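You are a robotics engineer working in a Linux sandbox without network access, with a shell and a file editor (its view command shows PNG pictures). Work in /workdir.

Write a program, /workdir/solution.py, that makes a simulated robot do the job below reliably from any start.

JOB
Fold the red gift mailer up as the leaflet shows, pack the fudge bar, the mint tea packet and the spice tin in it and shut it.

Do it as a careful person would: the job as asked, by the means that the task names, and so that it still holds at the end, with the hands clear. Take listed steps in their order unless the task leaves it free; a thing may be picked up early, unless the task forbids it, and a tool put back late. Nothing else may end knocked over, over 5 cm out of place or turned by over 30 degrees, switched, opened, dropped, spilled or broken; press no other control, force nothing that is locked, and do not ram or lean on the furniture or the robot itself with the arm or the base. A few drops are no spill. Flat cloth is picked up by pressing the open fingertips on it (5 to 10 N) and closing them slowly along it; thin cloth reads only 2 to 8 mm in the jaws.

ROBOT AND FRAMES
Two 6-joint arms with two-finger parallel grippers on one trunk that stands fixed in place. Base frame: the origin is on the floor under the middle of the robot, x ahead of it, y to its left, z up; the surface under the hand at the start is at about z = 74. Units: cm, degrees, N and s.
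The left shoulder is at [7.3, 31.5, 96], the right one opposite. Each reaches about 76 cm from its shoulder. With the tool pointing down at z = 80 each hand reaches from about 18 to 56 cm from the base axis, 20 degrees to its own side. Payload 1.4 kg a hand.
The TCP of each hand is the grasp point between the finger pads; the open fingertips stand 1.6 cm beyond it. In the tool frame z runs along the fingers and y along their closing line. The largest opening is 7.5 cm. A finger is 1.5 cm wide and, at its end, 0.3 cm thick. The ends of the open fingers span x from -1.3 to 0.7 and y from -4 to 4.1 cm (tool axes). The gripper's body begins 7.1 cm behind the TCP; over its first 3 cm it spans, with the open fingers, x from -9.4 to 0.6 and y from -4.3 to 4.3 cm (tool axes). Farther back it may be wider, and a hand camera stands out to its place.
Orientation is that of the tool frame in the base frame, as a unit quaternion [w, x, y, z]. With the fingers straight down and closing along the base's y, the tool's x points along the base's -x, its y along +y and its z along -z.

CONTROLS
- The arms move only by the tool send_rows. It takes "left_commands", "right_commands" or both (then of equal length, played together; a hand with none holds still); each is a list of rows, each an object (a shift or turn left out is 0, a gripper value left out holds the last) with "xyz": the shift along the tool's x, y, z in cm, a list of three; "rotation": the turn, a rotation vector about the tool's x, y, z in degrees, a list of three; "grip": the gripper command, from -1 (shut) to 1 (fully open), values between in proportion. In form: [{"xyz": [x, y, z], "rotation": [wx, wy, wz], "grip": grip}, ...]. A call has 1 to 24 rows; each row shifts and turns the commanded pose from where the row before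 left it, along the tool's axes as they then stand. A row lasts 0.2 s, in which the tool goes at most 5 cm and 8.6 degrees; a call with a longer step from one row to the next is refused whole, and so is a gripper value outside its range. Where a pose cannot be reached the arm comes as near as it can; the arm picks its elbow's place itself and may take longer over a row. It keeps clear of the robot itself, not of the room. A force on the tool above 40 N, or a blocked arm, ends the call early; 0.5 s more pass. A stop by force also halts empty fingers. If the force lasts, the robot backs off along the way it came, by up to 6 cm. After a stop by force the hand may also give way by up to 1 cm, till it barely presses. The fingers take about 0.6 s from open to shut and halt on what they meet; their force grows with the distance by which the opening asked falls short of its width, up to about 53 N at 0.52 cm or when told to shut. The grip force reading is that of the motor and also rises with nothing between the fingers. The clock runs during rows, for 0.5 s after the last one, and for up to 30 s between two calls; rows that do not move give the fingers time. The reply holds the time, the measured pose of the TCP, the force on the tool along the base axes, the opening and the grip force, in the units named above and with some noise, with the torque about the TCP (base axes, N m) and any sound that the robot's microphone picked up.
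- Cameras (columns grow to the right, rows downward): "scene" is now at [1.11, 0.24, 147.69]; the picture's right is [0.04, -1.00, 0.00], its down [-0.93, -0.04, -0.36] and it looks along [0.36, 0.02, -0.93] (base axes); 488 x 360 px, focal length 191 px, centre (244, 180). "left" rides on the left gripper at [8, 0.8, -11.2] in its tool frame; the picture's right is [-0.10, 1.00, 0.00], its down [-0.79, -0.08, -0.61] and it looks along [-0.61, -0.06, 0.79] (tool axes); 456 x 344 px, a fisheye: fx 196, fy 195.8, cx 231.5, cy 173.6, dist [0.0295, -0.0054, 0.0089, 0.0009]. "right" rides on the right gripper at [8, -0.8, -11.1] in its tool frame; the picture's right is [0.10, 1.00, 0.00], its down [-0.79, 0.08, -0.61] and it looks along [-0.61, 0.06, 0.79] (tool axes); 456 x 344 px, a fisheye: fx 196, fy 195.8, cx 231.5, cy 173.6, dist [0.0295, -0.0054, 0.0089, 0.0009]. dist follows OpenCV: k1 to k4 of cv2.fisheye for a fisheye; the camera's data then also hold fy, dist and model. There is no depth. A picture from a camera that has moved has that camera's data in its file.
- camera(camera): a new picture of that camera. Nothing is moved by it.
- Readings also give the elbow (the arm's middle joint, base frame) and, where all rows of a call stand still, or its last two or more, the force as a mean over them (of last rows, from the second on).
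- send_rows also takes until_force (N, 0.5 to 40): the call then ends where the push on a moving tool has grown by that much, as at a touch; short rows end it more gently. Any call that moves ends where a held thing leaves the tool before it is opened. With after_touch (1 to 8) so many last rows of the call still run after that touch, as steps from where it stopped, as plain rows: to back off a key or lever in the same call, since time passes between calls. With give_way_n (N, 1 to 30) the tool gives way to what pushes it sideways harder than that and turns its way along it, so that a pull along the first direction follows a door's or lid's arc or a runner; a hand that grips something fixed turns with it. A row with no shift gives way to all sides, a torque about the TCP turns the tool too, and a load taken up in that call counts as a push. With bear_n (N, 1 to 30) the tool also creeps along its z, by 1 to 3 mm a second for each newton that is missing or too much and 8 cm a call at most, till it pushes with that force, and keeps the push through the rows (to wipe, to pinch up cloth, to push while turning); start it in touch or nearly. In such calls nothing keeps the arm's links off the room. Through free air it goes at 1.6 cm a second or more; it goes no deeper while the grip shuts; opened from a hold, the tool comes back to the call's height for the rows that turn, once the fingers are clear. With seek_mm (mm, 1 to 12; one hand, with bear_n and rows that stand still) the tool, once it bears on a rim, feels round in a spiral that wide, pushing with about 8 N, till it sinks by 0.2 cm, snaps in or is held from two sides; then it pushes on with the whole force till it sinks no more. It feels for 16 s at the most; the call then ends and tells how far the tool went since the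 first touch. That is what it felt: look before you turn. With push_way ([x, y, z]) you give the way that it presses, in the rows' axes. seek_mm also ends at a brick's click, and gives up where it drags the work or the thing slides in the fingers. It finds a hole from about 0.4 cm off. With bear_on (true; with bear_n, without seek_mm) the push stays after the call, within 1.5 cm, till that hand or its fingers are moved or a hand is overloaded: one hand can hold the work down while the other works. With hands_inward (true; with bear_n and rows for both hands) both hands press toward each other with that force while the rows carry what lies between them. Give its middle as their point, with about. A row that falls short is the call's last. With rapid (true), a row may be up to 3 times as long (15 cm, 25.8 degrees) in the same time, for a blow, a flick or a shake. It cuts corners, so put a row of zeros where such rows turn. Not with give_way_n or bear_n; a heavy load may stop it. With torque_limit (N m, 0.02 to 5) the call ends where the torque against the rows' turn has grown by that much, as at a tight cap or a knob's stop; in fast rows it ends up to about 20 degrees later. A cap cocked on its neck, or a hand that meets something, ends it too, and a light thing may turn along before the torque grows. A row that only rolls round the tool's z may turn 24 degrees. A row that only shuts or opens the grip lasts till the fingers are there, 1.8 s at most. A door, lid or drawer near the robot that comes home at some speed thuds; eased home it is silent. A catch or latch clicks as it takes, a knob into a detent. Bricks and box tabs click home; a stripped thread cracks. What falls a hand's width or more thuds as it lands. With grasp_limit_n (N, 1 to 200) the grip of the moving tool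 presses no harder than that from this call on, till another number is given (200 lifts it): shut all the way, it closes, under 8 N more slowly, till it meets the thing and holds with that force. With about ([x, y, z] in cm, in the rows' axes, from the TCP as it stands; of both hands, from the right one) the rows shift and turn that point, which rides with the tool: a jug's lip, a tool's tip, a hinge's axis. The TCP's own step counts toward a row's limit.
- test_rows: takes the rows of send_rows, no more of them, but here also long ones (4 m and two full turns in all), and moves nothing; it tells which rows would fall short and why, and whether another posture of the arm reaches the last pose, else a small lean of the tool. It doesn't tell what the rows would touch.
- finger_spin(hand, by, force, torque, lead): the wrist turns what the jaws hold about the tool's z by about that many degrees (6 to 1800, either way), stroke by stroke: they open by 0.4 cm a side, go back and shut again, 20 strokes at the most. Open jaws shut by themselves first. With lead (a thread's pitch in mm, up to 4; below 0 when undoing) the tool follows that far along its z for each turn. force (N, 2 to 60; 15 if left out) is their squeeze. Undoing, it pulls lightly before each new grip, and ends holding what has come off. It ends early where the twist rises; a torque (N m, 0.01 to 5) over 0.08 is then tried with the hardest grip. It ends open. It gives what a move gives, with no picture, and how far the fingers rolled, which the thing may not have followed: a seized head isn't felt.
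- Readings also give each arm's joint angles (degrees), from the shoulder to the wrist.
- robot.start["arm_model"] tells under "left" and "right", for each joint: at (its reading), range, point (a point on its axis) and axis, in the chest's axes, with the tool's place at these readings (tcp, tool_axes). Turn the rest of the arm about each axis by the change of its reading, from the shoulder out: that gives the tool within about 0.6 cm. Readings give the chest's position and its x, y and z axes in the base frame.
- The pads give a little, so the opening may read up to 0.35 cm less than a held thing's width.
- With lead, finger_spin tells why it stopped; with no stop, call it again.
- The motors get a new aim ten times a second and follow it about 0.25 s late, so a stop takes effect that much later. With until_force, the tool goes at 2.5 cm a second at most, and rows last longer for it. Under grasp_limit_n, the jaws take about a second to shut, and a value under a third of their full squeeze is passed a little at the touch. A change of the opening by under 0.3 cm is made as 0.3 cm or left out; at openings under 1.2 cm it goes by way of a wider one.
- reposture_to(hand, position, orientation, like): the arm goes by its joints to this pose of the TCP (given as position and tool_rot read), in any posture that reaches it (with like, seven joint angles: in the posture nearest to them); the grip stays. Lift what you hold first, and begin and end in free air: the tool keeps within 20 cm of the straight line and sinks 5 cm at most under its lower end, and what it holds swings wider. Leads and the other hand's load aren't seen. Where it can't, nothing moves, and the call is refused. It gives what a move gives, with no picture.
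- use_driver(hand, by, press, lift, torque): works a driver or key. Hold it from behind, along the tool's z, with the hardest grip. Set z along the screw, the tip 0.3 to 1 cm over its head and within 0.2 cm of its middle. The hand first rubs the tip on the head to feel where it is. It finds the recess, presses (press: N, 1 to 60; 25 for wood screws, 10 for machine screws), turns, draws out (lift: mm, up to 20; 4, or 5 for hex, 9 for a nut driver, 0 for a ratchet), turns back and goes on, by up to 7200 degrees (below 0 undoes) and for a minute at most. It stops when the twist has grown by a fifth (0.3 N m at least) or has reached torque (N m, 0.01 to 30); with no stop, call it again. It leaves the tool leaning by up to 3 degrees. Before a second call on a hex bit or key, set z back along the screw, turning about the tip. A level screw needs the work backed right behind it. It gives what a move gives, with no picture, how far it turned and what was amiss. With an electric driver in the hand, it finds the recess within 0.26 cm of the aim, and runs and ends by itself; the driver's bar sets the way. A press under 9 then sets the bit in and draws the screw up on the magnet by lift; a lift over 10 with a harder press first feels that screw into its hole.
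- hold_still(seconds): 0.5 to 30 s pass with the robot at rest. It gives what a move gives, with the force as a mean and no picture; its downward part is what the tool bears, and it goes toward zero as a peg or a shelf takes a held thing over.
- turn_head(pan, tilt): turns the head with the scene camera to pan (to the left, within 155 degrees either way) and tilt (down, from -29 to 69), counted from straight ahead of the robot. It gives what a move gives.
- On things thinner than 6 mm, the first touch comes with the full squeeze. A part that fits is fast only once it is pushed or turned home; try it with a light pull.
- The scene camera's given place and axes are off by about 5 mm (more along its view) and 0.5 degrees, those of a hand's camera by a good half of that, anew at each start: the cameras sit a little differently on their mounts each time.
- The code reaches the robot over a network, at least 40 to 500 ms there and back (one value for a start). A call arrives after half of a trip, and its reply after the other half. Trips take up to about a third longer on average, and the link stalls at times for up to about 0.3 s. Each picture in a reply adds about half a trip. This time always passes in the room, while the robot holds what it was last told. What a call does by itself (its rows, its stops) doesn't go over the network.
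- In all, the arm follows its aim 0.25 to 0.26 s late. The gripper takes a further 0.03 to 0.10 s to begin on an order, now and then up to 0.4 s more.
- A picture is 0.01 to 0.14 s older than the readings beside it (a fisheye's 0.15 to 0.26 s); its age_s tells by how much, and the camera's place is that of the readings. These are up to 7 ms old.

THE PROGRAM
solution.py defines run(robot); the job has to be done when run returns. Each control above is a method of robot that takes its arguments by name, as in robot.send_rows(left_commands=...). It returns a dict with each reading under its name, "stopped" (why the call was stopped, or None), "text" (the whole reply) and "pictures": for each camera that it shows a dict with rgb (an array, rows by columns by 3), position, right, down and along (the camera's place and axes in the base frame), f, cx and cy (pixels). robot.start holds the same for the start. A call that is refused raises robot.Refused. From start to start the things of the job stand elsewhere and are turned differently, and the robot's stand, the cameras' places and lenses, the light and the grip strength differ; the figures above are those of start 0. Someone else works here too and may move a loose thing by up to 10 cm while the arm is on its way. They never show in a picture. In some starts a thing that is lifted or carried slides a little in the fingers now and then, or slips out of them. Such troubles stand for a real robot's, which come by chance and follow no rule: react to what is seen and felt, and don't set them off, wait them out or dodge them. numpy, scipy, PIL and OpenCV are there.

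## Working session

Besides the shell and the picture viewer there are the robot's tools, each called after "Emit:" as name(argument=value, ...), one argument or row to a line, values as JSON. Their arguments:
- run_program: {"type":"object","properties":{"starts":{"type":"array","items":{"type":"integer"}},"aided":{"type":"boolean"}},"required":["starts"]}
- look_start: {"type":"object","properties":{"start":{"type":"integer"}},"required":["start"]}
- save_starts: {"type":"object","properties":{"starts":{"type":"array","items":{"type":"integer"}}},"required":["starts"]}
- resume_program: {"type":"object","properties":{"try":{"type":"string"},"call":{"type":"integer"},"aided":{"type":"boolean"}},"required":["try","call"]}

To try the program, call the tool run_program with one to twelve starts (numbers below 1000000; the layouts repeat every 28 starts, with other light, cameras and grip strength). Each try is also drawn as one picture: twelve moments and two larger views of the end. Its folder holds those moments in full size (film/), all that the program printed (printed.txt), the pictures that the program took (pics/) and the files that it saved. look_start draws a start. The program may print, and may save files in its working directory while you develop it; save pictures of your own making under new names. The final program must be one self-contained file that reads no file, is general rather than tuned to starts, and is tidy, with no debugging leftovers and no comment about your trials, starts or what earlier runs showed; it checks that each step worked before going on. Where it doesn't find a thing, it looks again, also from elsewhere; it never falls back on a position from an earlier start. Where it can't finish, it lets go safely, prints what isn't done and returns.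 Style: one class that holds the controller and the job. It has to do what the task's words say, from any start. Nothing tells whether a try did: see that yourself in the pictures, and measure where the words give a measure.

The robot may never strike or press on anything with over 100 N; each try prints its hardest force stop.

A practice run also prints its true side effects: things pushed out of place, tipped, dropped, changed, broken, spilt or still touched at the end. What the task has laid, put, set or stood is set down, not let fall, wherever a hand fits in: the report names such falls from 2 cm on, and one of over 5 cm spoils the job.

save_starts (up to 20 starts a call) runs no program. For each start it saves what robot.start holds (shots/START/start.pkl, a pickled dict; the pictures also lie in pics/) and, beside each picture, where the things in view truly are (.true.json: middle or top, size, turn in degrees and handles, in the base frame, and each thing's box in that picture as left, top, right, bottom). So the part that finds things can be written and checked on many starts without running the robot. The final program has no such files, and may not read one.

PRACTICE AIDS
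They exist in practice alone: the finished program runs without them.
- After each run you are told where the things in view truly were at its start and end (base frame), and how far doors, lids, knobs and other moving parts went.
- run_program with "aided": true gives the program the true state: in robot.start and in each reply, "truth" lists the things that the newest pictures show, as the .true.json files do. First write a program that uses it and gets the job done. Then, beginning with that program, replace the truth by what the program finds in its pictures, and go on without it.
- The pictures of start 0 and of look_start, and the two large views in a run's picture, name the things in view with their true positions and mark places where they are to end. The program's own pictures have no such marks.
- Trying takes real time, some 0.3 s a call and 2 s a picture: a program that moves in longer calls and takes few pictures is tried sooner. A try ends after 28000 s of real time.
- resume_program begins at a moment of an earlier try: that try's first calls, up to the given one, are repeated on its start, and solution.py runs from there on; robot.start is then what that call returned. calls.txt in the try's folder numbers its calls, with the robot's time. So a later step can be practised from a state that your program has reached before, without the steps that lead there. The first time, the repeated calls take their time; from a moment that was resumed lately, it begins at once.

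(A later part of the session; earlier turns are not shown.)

```bash
cd /workdir; cat src/20_see.py src/25_table.py
```

```text
    # ---------------------------------------------------------------- the mailer's model

    def build_model(self):
        """Samples the panels' edges, and draws a map that tells the panel at each place of the flat blank."""
        self.panel_map = np.full((1000, 1100), -1, np.int16)
        points, normals, panels = [], [], []
        self.moved_by = np.zeros((len(NAMES), len(NAMES)), bool)
        for i, (name, (parent, _, _, outline)) in enumerate(PANELS.items()):
            outline = np.array(outline, float)
            cv2.fillPoly(self.panel_map, [np.round((outline + [27.5, 16]) * 320 - 8).astype(np.int32)], i, shift=4)
            if parent:
                self.moved_by[i] = self.moved_by[NAMES.index(parent)]
                self.moved_by[i, i] = True
            for a, b in zip(outline, np.roll(outline, -1, 0)):
                count = int(np.linalg.norm(b - a) / .7)
                along = unit(b - a)
                for t in (np.arange(count) + 1) / (count + 1):
                    points.append([*(a + (b - a) * t), CARD / 2])
                    normals.append([along[1], -along[0], 0])
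                    panels.append(i)
        self.edge_points, self.edge_normals, self.edge_panels = np.array(points), np.array(normals), np.array(panels)

    def frame(self, x=None):
        """Origin and axes of the mailer."""
        x = self.x if x is None else x
        return x[:3] + TABLE * UP, turn([x[3], x[4], 0]) @ turn(x[5] * UP)

    def angle(self, name):
        return np.degrees(self.x[CREASE[name]])

    def unfold(self, x):
        """For each panel the map from the flat blank to the base frame, and the twist of its crease."""
        shift, rot = self.frame(x)
        rots, shifts, twists = [rot], [shift], [np.zeros(6)]
        for name in NAMES[1:]:
            parent, pivot, axis, _ = PANELS[name]
            i, pivot, axis = NAMES.index(parent), np.array([*pivot, CARD / 2]), np.array([*axis, 0.])
            at, way = rots[i] @ pivot + shifts[i], rots[i] @ axis
            rots.append(rots[i] @ turn(axis * x[CREASE[name]]))
            shifts.append(at - rots[-1] @ pivot)
            twists.append(np.r_[way, cross(at, way)])
        return np.array(rots), np.array(shifts), np.array(twists)

    def cast(self, rots, shifts, origin, rays):
        """The nearest panel (-1 for none) that each ray meets, and its distance."""
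        starts = np.einsum('kij,ki->kj', rots, origin - shifts)[:, None]
        ways = rays @ rots
        depth = (CARD / 2 - starts[..., 2]) / np.where(np.abs(ways[..., 2]) < 1e-6, 1e-6, ways[..., 2])
        cells = np.clip((starts[..., :2] + depth[..., None] * ways[..., :2] + [27.5, 16]) * 20, 0, [1099, 999]).astype(int)
        hit = (self.panel_map[cells[..., 1], cells[..., 0]] == np.arange(len(NAMES))[:, None]) & (depth > 0)
        depth = np.where(hit, depth, np.inf)
        return np.where(hit.any(0), depth.argmin(0), -1), depth.min(0)

    # ---------------------------------------------------------------- cameras

    def shoot(self, camera):
        """Takes a picture and keeps with it what the fitting needs."""
        view = dict(self.robot.camera(camera=camera)['pictures'][camera], name=camera)
        view['at'] = np.array(view['position'], float)
        view['axes'] = Rotation.from_matrix(np.column_stack([view['right'], view['down'], view['along']])).as_matrix()
        view['error'] = np.zeros(7)
        view['arms'] = {hand: (self.joints(hand), self.reading[hand + '_gripper_width']) for hand in HANDS}
        if camera in HANDS:
            view['q'] = self.read_joints(camera)
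            view['bend'] = self.bend(camera, view['q'])
            p, rot = self.chain(camera, view['q'])[:2]
            view['at'], view['axes'] = (view['at'] - p) @ rot, rot.T @ view['axes']
        return self.develop(view)

    def develop(self, view):
        rgb = cv2.GaussianBlur(view['rgb'].astype(np.float32), (0, 0), .7)
        view['light'] = np.log(rgb.sum(2) + 20)
        view['red'] = rgb[..., 0] - 1.25 * rgb[..., 1]
        view['redness'] = (rgb[..., 0] - rgb[..., 1]) / (rgb[..., 0] + rgb[..., 1] + 10)
        view['clear'] = self.clear_of_robot(view)
        tint = -np.diff(np.log(rgb + 6))
        pixel = self.pixels(view, self.table_grid(1, 0)[22:-22, 28:56])
        pixel = pixel[(sample(view['clear'], pixel) > 0) & (sample(view['redness'], pixel) < .28)]
        for i, name in enumerate(('warm', 'yellow')):
            view[name] = tint[..., i] - (np.median(sample(tint[..., i], pixel)) if len(pixel) else 0)
        return view

    def place_camera(self, view, x=None):
        """A view's camera pose, the pose of what carries it, and the twists of its mount and of the view's own error."""
        x = self.x if x is None else x
        name = view['name']
        if name in HANDS:
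            p, rot, points, axes = self.chain(name, view['q'] + view['bend'] + x[OFFSET[name]] + view['error'][:6])
        else:
            p, rot = np.zeros(3), np.eye(3)
        mount = x[MOUNT[name]] + (0 if name in HANDS else view['error'][:6])
        at, look = p + rot @ (view['at'] + mount[:3]), rot @ turn(mount[3:]) @ view['axes']
        mount_twists = np.block([[np.zeros((3, 3)), rot.T], [rot.T, cross(at, rot.T)]])
        return at, look, (p, rot), mount_twists, np.hstack([axes, cross(points, axes)]) if name in HANDS else mount_twists

    def project(self, view, local, x=None):
        """Pixels of points given in a camera's own axes."""
        scale = 1 + (self.x if x is None else x)[LENS[view['name']]]
        if view.get('model') == 'fisheye':
            radius = np.hypot(local[..., 0], local[..., 1]) + 1e-9
            theta = np.minimum(np.arctan2(radius, local[..., 2]), 1.5)
            scale = scale * theta * np.polyval([*view['dist'][::-1], 1], theta ** 2) / radius
        else:
            scale = scale / np.maximum(local[..., 2], 1)
        return local[..., :2] * scale[..., None] * [view['f'], view.get('fy', view['f'])] + [view['cx'], view['cy']]

    def pixels(self, view, points):
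        at, look = self.place_camera(view)[:2]
        return self.project(view, (points - at) @ look)

    def clear_of_robot(self, view):
        """Mask of the pixels that neither the arms nor the fisheye's rim hide."""
        height, width = view['rgb'].shape[:2]
        mask = np.zeros((height, width), np.uint8)
        mask[4:-4, 4:-4] = 1
        if view['name'] in HANDS:
            mask &= cv2.circle(np.zeros_like(mask), (width // 2, height // 2), width // 2 - 10, 1, -1)
        at, look = self.place_camera(view)[:2]
        for hand, (q, opening) in view['arms'].items():
            p, rot, points, _ = self.chain(hand, q)
            own = hand == view['name']
            if own:
                p, rot = self.place_camera(view)[2]
            for hull in self.hand_hulls(opening)[:4 if own else 5]:
                local = (p + hull @ rot.T - at) @ look
                local = np.concatenate([local + (local[:, None] - local) * t for t in (0, .25, .5)]).reshape(-1, 3)
                local = local[unit(local)[:, 2] > .15]
                if len(local) > 2:
                    corners = cv2.convexHull(np.round(self.project(view, local)).astype(np.int32))
                    cv2.fillConvexPoly(mask, corners, 0)
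                    cv2.polylines(mask, [corners], True, 0, 7)
            for a, b in [] if own else zip(points[1:5], points[2:6]):
                for local in (np.linspace(a, b, 10) - at) @ look:
                    if unit(local)[2] > .2:
                        radius = view['f'] * 4.8 / max(np.linalg.norm(local), 6)
                        cv2.circle(mask, tuple(int(v) for v in self.project(view, local)), int(radius), 0, -1)
        return mask

    # ---------------------------------------------------------------- fitting the model to pictures

    def visible_edges(self, view, x, rots, shifts):
        """The model's edge points that a view should show: place, panel, pixel, outward normal and kind."""
        at, look = self.place_camera(view, x)[:2]
        rot, panels = rots[self.edge_panels], self.edge_panels
        middle = np.einsum('nij,nj->ni', rot, self.edge_points) + shifts[panels]
        outward, face = np.einsum('nij,nj->ni', rot, self.edge_normals), rot[:, :, 2]
        distance = np.linalg.norm(middle - at, axis=1)
        ray = (middle - at) / distance[:, None]
        slant = (ray * face).sum(1)
        points = middle - face * np.sign(slant)[:, None] * CARD / 2
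        across = unit(cross(ray, cross(face, outward)))
        across *= np.sign((across * outward).sum(1))[:, None]
        pixel = self.project(view, (points - at) @ look, x)
        along = unit(self.project(view, (points + .05 * cross(face, outward) - at) @ look, x) - pixel)
        normal = along[:, ::-1] * [1, -1]
        normal *= np.sign(((self.project(view, (points + .05 * across - at) @ look, x) - pixel) * normal).sum(1))[:, None]
        margin = across * (2.5 / view['f'])
        inside, _ = self.cast(rots, shifts, at, ray - margin)
        outside, behind = self.cast(rots, shifts, at, ray + margin)
        beyond, _ = self.cast(rots, shifts, at, ray + 2 * margin)
        contrast = np.abs((face * rots[outside, :, 2]).sum(1)) < .8
        silhouette = (outside < 0) & (beyond < 0)
        overlap = (outside >= 0) & (outside != panels) & ((behind > distance + 2) | contrast & (behind > distance - 1))
        keep = (inside == panels) & (np.abs(slant) > .12) & (silhouette | overlap) & (((points - at) @ look)[:, 2] > 1)
        for reach in (-3, 3):
            keep &= sample(view['clear'], pixel + reach * normal) > 0
        return points[keep], panels[keep], pixel[keep], normal[keep], silhouette[keep]

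    def edge_strength(self, view, pixel, normal, silhouette, steps):
        """How much each place along the normals looks like the edge: red to not red, or a step of light."""
        places = pixel[:, None] + steps[:, None] * normal[:, None]
        red, light = sample(view['red'], places), sample(view['light'], places)
        inner = sample(view['red'], places - 2.5 * normal[:, None])
        is_red = sample(view['redness'], places - 2.5 * normal[:, None]) > .3
        stays_red = sample(view['redness'], places + 2.5 * normal[:, None]) > .3
        fall = -gaussian_filter1d(red, 1.2, order=1, mode='nearest') * 6 / np.maximum(inner, 15)
        step = np.abs(gaussian_filter1d(light, 1.2, order=1, mode='nearest')) * 30
        strength = np.where(silhouette[:, None], fall * ~stays_red, np.minimum(step, .6 + .1 * step) * stays_red)
        return strength * is_red * (sample(view['clear'], places) > 0)

    def best_step(self, strength, steps, reach):
        """Offset of the likeliest edge along each normal, and its strength."""
        peaks = (strength[:, 1:-1] >= strength[:, :-2]) & (strength[:, 1:-1] >= strength[:, 2:])
        best = (peaks * strength[:, 1:-1] * np.exp(-.5 * (steps[1:-1] / reach) ** 2)).argmax(1) + 1
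        before, peak, after = (strength[np.arange(len(best)), best + k] for k in (-1, 0, 1))
        between = np.clip(.5 * (after - before) / np.maximum(2 * peak - before - after, 1e-6), -.5, .5)
        return steps[best] + .5 * between, peak

    def finger_edges(self, view, x, steps, reach):
        """Matches the open fingers' outlines, which tell how the camera sits on the hand."""
        at, look, (p, rot) = self.place_camera(view, x)[:3]
        points, normals = [], []
        for side in (1, -1):
            for i, (a, b) in enumerate(np.array(FINGER_EDGES) * [1, side, 1]):
                line = p + np.linspace(a, b, 2 + int(np.linalg.norm(b - a) / .5)) @ rot.T
                pixel = self.project(view, (line - at) @ look, x)
                normal = unit(np.gradient(pixel, axis=0))[:, ::-1] * [1, -1]
                points.append(line)
                normals.append(normal * np.sign(normal[:, :1]) * side * (1 if i < 2 else -1))
        points, normal = np.vstack(points), np.vstack(normals)
        places = self.project(view, (points - at) @ look, x)[:, None] + steps[:, None] * normal[:, None]
        rise = gaussian_filter1d(sample(view['rgb'][..., 0].astype(np.float32), places), 1.6, order=1, mode='nearest') / 15
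        found, strength = self.best_step(rise, steps, reach)
        return points, normal, found, np.clip(2 * strength - .6, 0, 1)

    def wrenches(self, view, x, points, normal):
        """How far each edge moves along its normal in the picture, for a twist of its point and for the lens."""
        at, look = self.place_camera(view, x)[:2]
        local = (points - at) @ look
        pixel = self.project(view, local, x)
        pull = np.stack([((self.project(view, local + .01 * row, x) - pixel) * normal).sum(1) for row in look], 1) * 100
        return np.hstack([cross(points, pull), pull]), ((pixel - [view['cx'], view['cy']]) * normal).sum(1)

    def fit(self, views, reaches=(6, 4, 3, 2, 1.5, 1.5), start=None, fingers=False):
        """Fits the estimate to the edges in some views. Gives the state, its covariance and the edges' agreement."""
        x = (self.x if start is None else start).copy()
        size = SIZE + 7 * len(views)
        prior = np.zeros((size, size))
        prior[:SIZE, :SIZE] = np.linalg.inv(self.cov)
        for i, view in enumerate(views):
            spread = np.radians([.12, .12, .15, .25, .25, .3]) if view['name'] in HANDS else [.03] * 3 + [.0005] * 3
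            own = np.arange(7) + SIZE + 7 * i
            prior[own, own] = np.r_[spread, .3] ** -2.
            view['error'] = np.zeros(7)
        for reach in reaches:
            steps = np.arange(-2 * reach - 1, 2 * reach + 1.1, .5)
            rots, shifts, twists = self.unfold(x)
            pose_twists = np.block([[np.zeros((3, 3)), np.eye(3)], [np.eye(3), cross(shifts[0], np.eye(3))]])
            normal_matrix = prior.copy()
            gradient = -prior @ np.concatenate([x - self.x] + [view['error'] for view in views])
            seen, matched = np.zeros(len(NAMES)), np.zeros(len(NAMES))
            for i, view in enumerate(views):
                name, own = view['name'], SIZE + 7 * i
                mount_twists, own_twists = self.place_camera(view, x)[3:]
                points, panels, pixel, normal, silhouette = self.visible_edges(view, x, rots, shifts)
                found, strength = self.best_step(self.edge_strength(view, pixel, normal, silhouette, steps), steps, reach)
                miss = found - view['error'][6] * silhouette
                trust = np.clip(3 * strength - .6, 0, 1) * np.where(silhouette, 1, .3)
                wrench, zoom = self.wrenches(view, x, points, normal)
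                jac = np.zeros((len(points), size))
                jac[:, POSE] = wrench @ pose_twists.T
                jac[:, 6:22] = (wrench @ twists.T * self.moved_by[panels])[:, 1:]
                jac[:, MOUNT[name]] = -wrench @ mount_twists.T
                jac[:, own:own + 6] = -wrench @ own_twists.T
                jac[:, own + 6], jac[:, LENS[name]] = silhouette, zoom
                if name in HANDS:
                    jac[:, OFFSET[name]] = jac[:, own:own + 6]
                np.add.at(seen, panels, np.where(silhouette, 1, .3))
                np.add.at(matched, panels, trust * (np.abs(miss) < 1.5))
                if fingers and name in HANDS:
                    points, normal, finger_miss, finger_trust = self.finger_edges(view, x, steps, reach)
                    wrench, zoom = self.wrenches(view, x, points, normal)
                    more = np.zeros((len(points), size))
                    more[:, MOUNT[name]], more[:, LENS[name]] = -wrench @ mount_twists.T, zoom
                    jac, miss, trust = np.vstack([jac, more]), np.r_[miss, finger_miss], np.r_[trust, finger_trust]
                weight = trust / (1 + (miss / (.6 * reach)) ** 2) ** 2 / max(1, .6 * reach) ** 2
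                normal_matrix += (jac.T * weight) @ jac
                gradient += jac.T @ (weight * miss)
            step = np.linalg.solve(normal_matrix, gradient)
            x += step[:SIZE]
            for i, view in enumerate(views):
                view['error'] = view['error'] + step[SIZE + 7 * i:SIZE + 7 * i + 7]
        return dict(x=x, cov=np.linalg.inv(normal_matrix)[:SIZE, :SIZE], seen=seen, matched=matched,
                    share=matched.sum() / (seen.sum() + 1), errors=[view['error'] for view in views])

    def accept(self, views, result):
        self.x, self.cov = result['x'], result['cov']
        for view, error in zip(views, result['errors']):
            view['error'] = error
            if view['name'] in HANDS:
                self.drift[view['name']] = error[:6]

    def doubt(self, shift=0., creases=None):
        """Widens the estimate: the mailer's place by some cm, and creases by some degrees."""
        self.cov[POSE, POSE] += np.diag(np.square([shift, shift, 0, 0, 0, shift / 12]))
        for name, spread in (creases or {}).items():
            self.cov[CREASE[name], CREASE[name]] += np.radians(spread) ** 2

    def expect(self, spread, **angles):
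        """Sets creases to the angles that a move should have left them at."""
        for name, angle in angles.items():
            self.x[CREASE[name]] = np.radians(angle)
        self.doubt(creases=dict.fromkeys(angles, spread))

    def table_grid(self, cell, height=CARD):
        xs, ys = np.meshgrid(np.arange(5, 95, cell), np.arange(-70, 70, cell))
        return np.stack([xs, ys, np.full_like(xs, TABLE + height)], -1)

    def search(self, view, turns):
        """Slides and turns the mailer's silhouette over the scene picture; gives the state that covers the red best."""
        cell, x = .7, self.x.copy()
        grid = self.table_grid(cell)
        pixel = self.pixels(view, grid)
        red = (np.where(sample(view['redness'], pixel) > .3, 1, -1) * sample(view['clear'], pixel)).astype(np.float32)
        red = cv2.copyMakeBorder(red, 48, 48, 48, 48, cv2.BORDER_CONSTANT, value=0)
        at = self.place_camera(view)[0]
        patch = np.stack([*np.meshgrid(np.arange(-48, 49) * cell, np.arange(-48, 49) * cell), np.zeros((97, 97))], -1)
        rays = unit(patch + [x[0], x[1], TABLE + CARD] - at).reshape(-1, 3)
        best = -np.inf, x
        for change in turns:
            trial = x.copy()
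            trial[5] += np.radians(change)
            shape = (self.cast(*self.unfold(trial)[:2], at, rays)[0] >= 0).reshape(97, 97).astype(np.float32)
            scores = cv2.matchTemplate(red, shape, cv2.TM_CCORR)
            row, column = np.unravel_index(scores.argmax(), scores.shape)
            if scores[row, column] > best[0]:
                trial[:2] = grid[row, column, :2]
                best = scores[row, column], trial
        return best[1]


    # ---------------------------------------------------------------- the table, the leaflet and the treats

    def survey(self, view):
        """Finds the table's near edge as a line x = a + b y, and the leaflet's outline on the table."""
        ys = np.arange(-50, 50.1)
        a, b = np.meshgrid(np.arange(16, 40, .25), np.linspace(-.08, .08, 17))
        lines = np.stack(np.broadcast_arrays(a[..., None] + b[..., None] * ys, ys, TABLE), -1)
        inner, outer = (self.pixels(view, lines + [step, 0, 0]) for step in (.8, -.8))
        wood = np.hypot(sample(view['warm'], inner), sample(view['yellow'], inner)) < .15
        steps = np.clip(sample(view['light'], inner) - sample(view['light'], outer), -.2, .5) * wood * sample(view['clear'], outer)
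        best = steps.sum(2).argmax()
        self.edge = np.array([a.flat[best], b.flat[best]])
        grid = self.table_grid(.5, 0)
        pixel = self.pixels(view, grid)
        paper = (sample(view['warm'] + view['yellow'], pixel) < -.27) & (sample(view['clear'], pixel) > 0)
        paper &= (grid[..., 0] > self.edge[0] + 30) & (np.abs(grid[..., 1]) < 48)
        _, labels, stats, _ = cv2.connectedComponentsWithStats(paper.astype(np.uint8))
        large = np.isin(labels, 1 + np.flatnonzero(stats[1:, cv2.CC_STAT_AREA] > 300))
        outline = cv2.convexHull(np.argwhere(large.T).astype(np.int32)) if large.any() else np.array([[-1, -1]])
        inside = cv2.fillConvexPoly(np.zeros(large.shape, np.uint8), outline, 1)
        self.leaflet_map = cv2.distanceTransform(1 - inside, cv2.DIST_L2, 5) / 2

    def from_leaflet(self, points):
        cells = np.clip((points[..., :2] - [5, -70]) * 2, 0, [179, 279]).astype(int)
        return self.leaflet_map[cells[..., 1], cells[..., 0]]

    def from_edge(self, points):
        return points[..., 0] - self.edge[0] - self.edge[1] * points[..., 1]

    def match_treat(self, view, name, grid, yaws):
        """Slides a treat's shape over its colour on a grid of places; gives the best score and (x, y, yaw)."""
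        pixel, cell = self.pixels(view, grid), grid[0, 1, 0] - grid[0, 0, 0]
        warm, yellow, clear = (sample(view[key], pixel) for key in ('warm', 'yellow', 'clear'))
        green = np.clip(-warm / .3 - .3, 0, 1) * (yellow > -.2)
        if name == 'mint tea packet':
            colour = green
        elif name == 'fudge bar':
            colour = np.clip(-(warm + yellow) / .16 - .4, 0, 1) * (warm > -.27)
        else:
            colour = np.clip(yellow / .4, -.2, 1) * (np.abs(warm) < .15)
        blot = np.ones((1 + 2 * round(.4 / cell),) * 2, np.uint8)
        colour = cv2.morphologyEx((colour * clear).astype(np.float32), cv2.MORPH_CLOSE, blot)
        reach = round(6.5 / cell)
        places = np.stack(np.meshgrid(*[np.arange(-reach, reach + 1) * cell] * 2), -1)
        ray = (grid.mean((0, 1)) - self.place_camera(view)[0])
        allowed = (self.from_leaflet(grid) > 2) & (self.from_edge(grid) > -1) & (np.abs(grid[..., 1]) < 60)
        best = 0., None
        for yaw in yaws:
            if name == 'spice tin':
                outside = np.linalg.norm(places, axis=-1) - 1.7
            else:
                levels = np.linspace(-THICK, 0, 5)[:, None, None, None]
                outside = (np.abs((places + levels * ray[:2] / ray[2]) @ about(UP, yaw)[:2, :2]) - TREATS[name]).max(-1).min(0)
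            inner, ring = np.clip(.5 - outside / cell, 0, 1), np.clip(.5 - (outside - 1.2) / cell, 0, 1)
            shape = inner / inner.sum() - (ring - inner) / (ring - inner).sum()
            scores = cv2.filter2D(colour, -1, shape.astype(np.float32), borderType=cv2.BORDER_REPLICATE) * allowed
            if scores.max() > best[0]:
                best = scores.max(), np.array([*grid.reshape(-1, 3)[scores.argmax(), :2], yaw])
        return best

    def find_treat(self, view, name, near=None, reach=13., level=0.):
        """Where a view shows a treat that lies at a height over the table, anywhere or near a place, or None."""
        def patch(middle, reach, cell):
            steps = np.arange(-reach, reach + cell / 2, cell)
            return np.stack(np.broadcast_arrays(middle[0] + steps, middle[1] + steps[:, None], TABLE + level + THICK), -1)

        grid = self.table_grid(.5, level + THICK) if near is None else patch(near, reach + 6, .5)
        yaws = np.zeros(1) if name == 'spice tin' else np.arange(0, 180, 15.)
        place = self.match_treat(view, name, grid, yaws)[1]
        if place is None:
            return None
        score, place = self.match_treat(view, name, patch(place, 8, .15), place[2] + (yaws - yaws.mean()) / 7)
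        self.score = score
        return place if score > (.33 if name == 'spice tin' else .5) else None
```

```bash
cd /workdir; cat src/30_start.py src/35_push.py src/50_pack.py
```

```text
    # ---------------------------------------------------------------- moves in the mailer's frame

    def ground(self):
        """The mailer's frame as it would lie flat on the table."""
        return np.array([*self.x[:2], TABLE]), turn(self.x[5] * UP)

    def placed(self, hand, stop, frame=None):
        """A stop written for the right hand in the mailer's frame, as one for this hand in the base frame."""
        origin, axes = frame or self.ground()
        axes, stop = axes * [SIDE[hand], 1, 1], dict(stop)
        if 'at' in stop:
            stop['at'] = origin + axes @ np.asarray(stop['at'], float)
        if 'rot' in stop:
            stop['rot'] = axes @ stop['rot'] * [1, SIDE[hand], 1]
        if 'push' in stop:
            stop['push'] = axes @ np.asarray(stop['push'], float)
        if 'pad' in stop:
            stop['pad'] = np.asarray(stop['pad']) * [1, SIDE[hand], 1]
        return stop

    def work(self, hand, *stops, offset=TIP, pace=2.5, grip=None, **options):
        offset = np.asarray(offset) * [1, SIDE[hand], 1]
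        self.move(hand, *[self.placed(hand, stop) for stop in stops], offset=offset, pace=pace, grip=grip, **options)

    def local(self, hand, offset=TIP):
        """Where a tool point is in the mailer's frame, mirrored for the left hand."""
        origin, axes = self.ground()
        return (self.point(hand, np.asarray(offset) * [1, SIDE[hand], 1]) - origin) @ axes * [SIDE[hand], 1, 1]

    def reach(self, hand, *stops, offset=TIP, grip=None, **options):
        """Takes a hand by its joints through stops in the base frame."""
        goals = [self.posture(hand, stop['at'], stop['rot'], offset) for stop in stops]
        if any(goal is None for goal in goals):
            raise Trouble(f"the {hand} hand cannot reach {np.round(stops[-1]['at']).tolist()}")
        self.play({hand: self.swing(hand, goals, grip)}, **options)

    def travel(self, hand, *stops, offset=TIP, grip=None, frame=None, **options):
        self.reach(hand, *[self.placed(hand, stop, frame) for stop in stops], offset=np.asarray(offset) * [1, SIDE[hand], 1],
                   grip=grip, **options)

    def square(self, x=0., y=0.):
        """The frame of a mailer that lies at (x, y) with its lid away from the robot."""
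        return np.array([x, y, TABLE]), about(UP, -90)

    def park(self, *hands):
        routes = {}
        for hand in hands:
            stop = self.placed(hand, dict(at=(44, 29, 17), rot=aim(-90, 10, -10)), self.square())
            routes[hand] = self.swing(hand, [self.posture(hand, stop['at'], stop['rot'])], 1)
        self.play(routes)

    # ---------------------------------------------------------------- finding the blank

    def find_blank(self):
        self.park(*HANDS)
        self.reading = self.robot.turn_head(pan=0, tilt=60)
        view = self.shoot('scene')
        self.x[:2] = 42, 0
        self.x = self.search(view, range(0, 360, 4))
        self.doubt(3)
        self.accept([view], self.fit([view]))
        return view

    def calibrate(self, scene):
        """Learns the errors of the arms and the cameras from pictures of the flat blank."""
        origin, axes = self.frame()
        middle = origin + axes @ [0, 5, 0]
        frame = self.square(np.clip(middle[0] - 4, 35, 38), np.clip(middle[1], -4, 4))
        views = [scene]
        for hand in HANDS:
            for at, rot in (((8, 6, 10), aim(0, 40, -20)), ((2, 2, 12), aim(0, 15)), ((3, 8, 10), aim(-90, 0, -15)),
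                            ((9, 4, 8), aim(-60, 10, 5)), ((8, 4, 9), aim(-150, 25))):
                self.travel(hand, dict(at=at, rot=rot), frame=frame)
                self.set_grip(hand, None)
                views.append(self.shoot(hand))
            self.park(hand)
        result = self.fit(views, (14, 12, 10, 8, 6, 5, 4, 3, 3, 2, 2, 1.5, 1.5, 1.5), fingers=True)
        self.accept(views, result)
        return views, result


    # ---------------------------------------------------------------- pushing the blank into place

    def outline(self):
        """Points round the flat blank, as complex numbers."""
        half = np.array([4 - 13j, 11.6 - 12.5j, 14 - 11j, 24.2 - 5j, 24.2, 24.2 + 5j, 14 + 11j, 14.3 + 21.2j, 7.3 + 29.3j, 3 + 30.6j])
        return np.r_[half, -half.conj()]

    def look_up(self, values, places):
        """Reads a map on the half-centimetre table grid at complex places."""
        return values[np.clip(2 * places.imag + 140, 0, 279).astype(int), np.clip(2 * places.real - 10, 0, 179).astype(int)]

    def work_place(self):
        """The pose (place, yaw) nearest to the best one that leaves room between the table's edge and the leaflet."""
        x, y, yaw = np.meshgrid(np.arange(33, 44, .5), np.arange(-6, 6.1), [-90, -94, -98])
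        corners = (x + 1j * y)[..., None] + np.exp(1j * np.radians(yaw))[..., None] * self.outline()
        cost = (np.abs(x - 38.5) + .2 * np.abs(y) + .1 * (-90 - yaw) + 5 * np.maximum(x - 39 + (yaw + 90) / 2.5, 0)
                + 3 * np.maximum(self.edge[0] + 10.5 - x, 0) + 3 * np.maximum(2 - self.look_up(self.leaflet_map, corners).min(-1), 0))
        best = cost.argmin()
        return x.flat[best] + 1j * y.flat[best], np.radians(yaw.flat[best])

    def misplaced(self, place, yaw, goal, slack=1.):
        """How many cm the blank has to go till it is near enough to a goal."""
        off, swing = place - goal[0], (yaw - goal[1] + np.pi) % (2 * np.pi) - np.pi
        return (np.hypot(np.maximum(np.abs(off.real) - slack, 0), np.maximum(np.abs(off.imag) - 2 * slack, 0))
                + SLIDE_RADIUS * np.maximum(np.abs(swing) - np.radians(2.5) * slack, 0))

    def slide(self, contact, force, length):
        """The blank's shift and turn in its own frame, when a finger at a contact pushes it for some length."""
        spin = ((contact - SLIDE_CENTRE).conj() * force).imag / SLIDE_RADIUS ** 2
        length = length / np.abs(force + 1j * spin * (contact - SLIDE_CENTRE))
        angle = spin * length
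        return (force - 1j * spin * SLIDE_CENTRE) * length * np.exp(.5j * angle) * np.sinc(angle / (2 * np.pi)), angle

    def plan_pushes(self, goal, obstacles=(), sides_only=False):
        """Beam search for strokes (hand, contact, inward, force, length, place, yaw) that bring the blank to a goal."""
        grid = self.table_grid(.5, 0)
        places = grid[..., 0] + 1j * grid[..., 1]
        free = np.min([np.abs(places - complex(*at[:2])) for at in obstacles] + [np.full(places.shape, 99.)], 0)
        card_cost = 8 * np.maximum(2 - self.leaflet_map, 0) + 8 * np.maximum(12 - grid[..., 0], 0) + 4 * np.maximum(5.5 - free, 0)
        barred = (self.from_edge(grid) < 2) | (grid[..., 0] < 26) | (self.leaflet_map < 6) | (free < 6.5)
        finger_cost = [np.where(barred | (np.abs(places - complex(*self.arms[hand]['points'][0, :2])) > 59), 999,
                                .1 * np.maximum(SIDE[hand] * grid[..., 1], 0)) for hand in HANDS]
        spots = [(complex(side * x, y), np.exp(1j * np.radians(90 + side * (way - 90))), np.exp(1j * np.radians(slant)))
                 for (x, y), way in PUSH_PLACES for side in (1, -1) for slant in (-10, 0, 10) if x > 20 or not sides_only]
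        contact, inward, slant = np.array(spots).T[..., None]
        lengths = np.array([1, 2, 3.5, 6, 9, 13])
        shift, spin = self.slide(contact, inward * slant, lengths)
        place, yaw, spent, plans = np.array([complex(*self.x[:2])]), self.x[5:6], np.zeros(1), [[]]
        for _ in range(14):
            facing = np.exp(1j * yaw)[:, None, None]
            to_place, to_yaw = place[:, None, None] + facing * shift, yaw[:, None, None] + spin
            to_facing = np.exp(1j * to_yaw)
            landing = place[:, None, None] + facing * (contact - 2 * inward)
            by_hand = np.array([np.maximum(self.look_up(cost, to_place + to_facing * contact), self.look_up(cost, landing))
                                for cost in finger_cost])
            by_hand = np.maximum.accumulate(by_hand, -1)
            middle = to_place + to_facing * SLIDE_CENTRE
            strain = (self.look_up(card_cost, to_place[..., None] + to_facing[..., None] * self.outline()).max(-1)
                      + 8 * np.maximum(self.edge[0] + 8 - middle.real, 0))
            cost = spent[:, None, None] + 3 + .1 * lengths + by_hand.min(0) + np.maximum.accumulate(strain, -1)
            left = self.misplaced(to_place, to_yaw, goal, .5)
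            order = np.argsort(cost + left + 3 * (left > 0), None)[:6000]
            cells = np.round([middle.real.flat[order] / 1.5, middle.imag.flat[order] / 1.5, to_yaw.flat[order] * 10])
            order = order[np.sort(np.unique(cells, axis=1, return_index=True)[1])[:100]]
            plans = [plans[i] + [(HANDS[by_hand[:, i, k, n].argmin()], contact[k, 0], inward[k, 0], (inward * slant)[k, 0], lengths[n],
                                  to_place[i, k, n], to_yaw[i, k, n])] for i, k, n in zip(*np.unravel_index(order, cost.shape))]
            place, yaw, spent = to_place.flat[order], to_yaw.flat[order], cost.flat[order]
            if left.flat[order[0]] == 0:
                break
        self.plan_cost = spent[0], left.flat[order[0]]
        return plans[0]

    def stroke(self, hand, contact, inward, force, length):
        """Sets the shut fingers on the table beside the blank and pushes it along an arc."""
        def stop(at, **more):
            at = complex(*self.x[:2]) + np.exp(1j * self.x[5]) * at
            camera = np.degrees(np.angle(14 - 55j * SIDE[hand] - at))
            return dict(at=np.array([at.real, at.imag, TABLE + more.pop('z', 0)]), rot=leaning(camera, 30), **more)

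        shift, spin = self.slide(contact, force, np.linspace(0, length, 2 + int(length / 3)))
        path = np.r_[contact - 2 * inward, shift + np.exp(1j * spin) * (contact - .5 * inward)]
        ways = np.exp(1j * (self.x[5] + np.angle(np.diff(path))))
        self.reach(hand, stop(path[0], z=9), offset=NOSE, grip=-1)
        self.move(hand, stop(path[0], z=1), stop(path[0], pace=.5), dict(push=-4 * UP, rows=2),
                  *[stop(at, pace=.8, push=(1.5 * way.real, 1.5 * way.imag, -4)) for at, way in zip(path[1:], ways)], offset=NOSE)
        self.log('pushed', hand, NOSE)
        back = path[-1] - np.exp(1j * spin[-1]) * inward
        self.move(hand, stop(back, z=.3, pace=.5), stop(back, z=9), offset=NOSE)

    def align(self, goal, sides_only=False):
        """Pushes the blank, stroke by stroke, till it lies at a goal."""
        hand = None
        for _ in range(30):
            if self.misplaced(complex(*self.x[:2]), self.x[5], goal) == 0:
                break
            plan = self.plan_pushes(goal, self.treats.values(), sides_only)
            if hand not in (None, plan[0][0]):
                self.park(hand)
            hand = plan[0][0]
            self.log(f'plan {len(plan)} {np.round(self.plan_cost, 1)} {hand} {plan[0][1]:.1f} {plan[0][4]} to {plan[0][5]:.1f} {np.degrees(plan[0][6]):.0f}')
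            self.stroke(*plan[0][:5])
            self.x[[0, 1, 5]] = plan[0][5].real, plan[0][5].imag, plan[0][6]
            self.track()
        else:
            raise Trouble('the blank does not go where it is pushed')
        if hand:
            self.park(hand)

    def track(self):
        """Finds the mailer again in a scene picture, after it may have slid."""
        view = self.shoot('scene')
        self.x = self.search(view, range(-32, 33, 4))
        self.doubt(3)
        self.accept([view], self.fit([view]))
        self.log(f'track {self.x[0]:.1f},{self.x[1]:.1f} {np.degrees(self.x[5]):.0f}')
        return view

    # ---------------------------------------------------------------- handling the treats

    def locate(self, name):
        """Looks for a treat from the head, then from each hand."""
        for pan in (0, 35, -35):
            self.reading = self.robot.turn_head(pan=pan, tilt=60)
            place = self.find_treat(self.shoot('scene'), name)
            if place is not None:
                break
        if pan:
            self.reading = self.robot.turn_head(pan=0, tilt=60)
        for hand, y in [(hand, y) for hand in HANDS for y in (46, 28)]:
            if place is None:
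                self.travel(hand, dict(at=(y, 38, 20), rot=aim(-60, 10, -10)), frame=self.square())
                place = self.find_treat(self.steady_shot(hand), name)
                self.park(hand)
        if place is None:
            raise Trouble(f'the {name} is nowhere to be seen')
        self.treats[name] = place

    def steady_shot(self, hand):
        self.set_grip(hand, None)
        return self.shoot(hand)

    def grip_stop(self, place, grasp, height=0.):
        """The stop of the fingertips for a treat at (x, y, yaw)."""
        _, flip, skew, lean, along = grasp
        return dict(at=np.array([*place[:2], TABLE + height]) + along * heading(place[2] + flip),
                    rot=leaning(place[2] + flip + skew, lean))

    def choose_grasp(self, name, square):
        """The best grasp (hand, flip, skew, lean, along) of a treat; square ones alone will do for packing it."""
        place, options = self.treats[name], []
        round_one = name == 'spice tin'
        for hand in HANDS:
            home = self.arms[hand]['points'][0, :2] - place[:2]
            for flip in np.arange(0, 360, 15 if round_one else 180):
                for skew in (0,) if round_one else (0, -8, 8) if square else (0, -12, 12, -24, 24):
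                    aside = abs((place[2] + flip + skew - np.degrees(np.arctan2(home[1], home[0])) + 180) % 360 - 180)
                    for lean in (28, 24, 32) if square else (28, 15, 5, 35, 42):
                        for along in (.1,) if square or round_one else (.1, 1.5, 2.3):
                            cost = .15 * abs(skew) + along + .05 * abs(lean - 28) + .02 * aside + .05 * np.linalg.norm(home)
                            options += [(cost, (hand, flip, skew, lean, along))] * bool(aside < 115 and np.linalg.norm(home) < 72)
        for _, grasp in sorted(options):
            if all(self.can_reach(grasp[0], **self.grip_stop(place, grasp, height)) for height in (0, 6)):
                return grasp
        return None

    def pick(self, name, square):
        """Takes a treat gently, after a close look at it. Gives the grasp, or None if the treat has to be found anew."""
        grasp = self.choose_grasp(name, square)
        hand = grasp[0]
        self.reach(hand, self.grip_stop(self.treats[name], grasp, 9), offset=NOSE, grip=1)
        for height in (6, 3):
            self.move(hand, self.grip_stop(self.treats[name], grasp, height), offset=NOSE)
            before, place = self.treats[name], self.find_treat(self.steady_shot(hand), name, self.treats[name], 5)
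            self.log(f'{name} {np.round(before, 1)} seen {place if place is None else np.round(place, 1)} {self.score:.2f} {grasp}', hand, NOSE)
            if place is None or np.linalg.norm(place[:2] - before[:2]) > 3:
                return self.retreat(hand)
            self.treats[name] = np.r_[place[:2], before[2] + (place[2] - before[2] + 90) % 180 - 90]
        place = self.treats[name]
        self.move(hand, self.grip_stop(place, grasp, 2.6), dict(self.grip_stop(place, grasp), pace=.6), dict(push=-2.5 * UP, rows=2),
                  offset=NOSE)
        self.log('down', hand, NOSE)
        if self.point(hand, NOSE)[2] < TABLE + 1:
            self.move(hand, dict(rows=1), offset=NOSE)
            self.set_grip(hand, -1, grasp_limit_n=4)
            self.wait(1)
            self.log(f"gripped {self.reading[hand + '_gripper_width']} {self.reading[hand + '_finger_force']}", hand, NOSE)
            if self.holds(hand, name):
                return grasp
        return self.retreat(hand)

    def holds(self, hand, name):
        return -.7 < self.reading[hand + '_gripper_width'] - 2 * TREATS[name][1] < 1.4

    def retreat(self, hand, height=10.):
        """Opens a hand, lifts it straight up and parks it."""
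        self.set_grip(hand, 1, grasp_limit_n=200)
        self.move(hand, dict(at=[*self.point(hand, NOSE)[:2], TABLE + height]), offset=NOSE)
        self.park(hand)

    def carry(self, hand, name, *stops):
        self.move(hand, *stops, offset=NOSE, pace=2, carrying=True)
        if not self.holds(hand, name):
            raise Trouble(f'the {name} has slipped')

    def shift_treat(self, name, spot):
        """Sets a treat down at a spot, lengthwise toward the shoulder."""
        grasp = self.pick(name, False)
        if grasp:
            hand, flip, skew = grasp[:3]
            home = self.arms[hand]['points'][0, :2] - spot
            place = np.r_[spot, np.degrees(np.arctan2(home[1], home[0])) - flip - skew]
            self.carry(hand, name, self.grip_stop(self.treats[name], grasp, 3.2), self.grip_stop(place, grasp, 3.2),
                       dict(self.grip_stop(place, grasp), pace=.6), dict(push=-1.5 * UP, rows=2))
            self.log('set', hand, NOSE)
            self.retreat(hand, 7)

    def clear_table(self, goal):
        """Moves the treats that would be in the way, or hard to pack from where they lie, to the table's sides."""
        poses = [(complex(*self.x[:2]), self.x[5])] + [push[5:] for push in self.plan_pushes(goal)]
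        taken = np.concatenate([place + np.exp(1j * yaw) * self.outline() for place, yaw in poses]
                               + [goal[0] - 1j * np.array([35 - 16j, 35 + 2j, 22 + 24j, -22 + 24j, -35 + 2j, -35 - 16j])])
        taken = cv2.convexHull(np.column_stack([taken.real, taken.imag]).astype(np.float32))
        for name in TREATS:
            self.stage(name, lambda at: -cv2.pointPolygonTest(taken, (float(at[0]), float(at[1])), True))

    def stage(self, name, room):
        """Makes sure that a treat lies where there is room and where a square grasp gets it."""
        for _ in range(5):
            self.locate(name)
            if self.packed(name) or room(self.treats[name]) > 5 and self.choose_grasp(name, True):
                return
            grasp = self.choose_grasp(name, False)
            if not grasp:
                raise Trouble(f'the {name} is out of reach')
            others = [place[:2] for other, place in self.treats.items() if other != name]
            spots = [np.array([x, -SIDE[grasp[0]] * y]) for x in np.arange(max(self.edge[0] + 8, 34), 53) for y in range(36, 49)]
            self.shift_treat(name, min(spots, key=lambda spot: .05 * np.linalg.norm(spot - self.treats[name][:2]) + max(8 - room(spot), 0)
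                                       + sum(2 * max(12 - np.linalg.norm(spot - other), 0) for other in others)))
        raise Trouble(f'the {name} cannot be moved aside')

    def packed(self, name):
        origin, axes = self.ground()
        inside = np.abs((self.treats[name][:2] - origin[:2]) @ axes[:2, :2]) < (8, 5)
        return inside.all() and self.angle('left outer') > 60

    def pack(self, name, x, level):
        """Lays a treat in the box, at x and on a level over the table."""
        def stop(x, y, z):
            origin, axes = self.ground()
            return dict(at=origin + axes @ [x, y, z], rot=leaning(np.degrees(self.x[5]) - 90, grasp[3]))

        for _ in range(5):
            self.stage(name, lambda at: np.abs(at[1] - self.x[1]) - 17)
            if self.packed(name):
                return
            grasp = self.pick(name, True)
            if not grasp:
                continue
            hand = grasp[0]
            beside = 22 * np.sign(self.x[1] - self.treats[name][1])
            try:
                self.carry(hand, name, self.grip_stop(self.treats[name], grasp, 3.2), stop(beside, -1, 3.2))
                self.carry(hand, name, stop(beside, -1, 9.5), stop(x, -1, 9.5))
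                view = self.steady_shot(hand)
                self.look(view)
                held = self.point(hand, NOSE)
                place = self.find_treat(view, name, held, 2, held[2] - TABLE)
                off = np.zeros(2) if place is None else np.clip((place[:2] - held[:2]) @ self.ground()[1][:2, :2], -1.5, 1.5)
                self.log(f'in hand {off} {self.score:.2f}', hand, NOSE)
                self.carry(hand, name, stop(x, -.5 - off[1], 8.3), dict(stop(x, .5 - .5 * off[1], level + 2.5), pace=1),
                           dict(stop(x, .5 - .5 * off[1], level), pace=.6), dict(push=-1.5 * UP, rows=2))
                self.log('laid', hand, NOSE)
            except Trouble as trouble:
                self.log(str(trouble))
            self.set_grip(hand, (2 * TREATS[name][1] + .9) / 3.75 - 1, grasp_limit_n=200)
            at = (self.point(hand, NOSE) - self.ground()[0]) @ self.ground()[1]
            self.move(hand, *[stop(*to) for to in ((at[0], at[1], max(at[2], level + 2.5)), (at[0], min(at[1], -1), 10), (beside, -2, 11))],
                      offset=NOSE, pace=1.5)
            self.park(hand)
        raise Trouble(f'the {name} is not packed')
```

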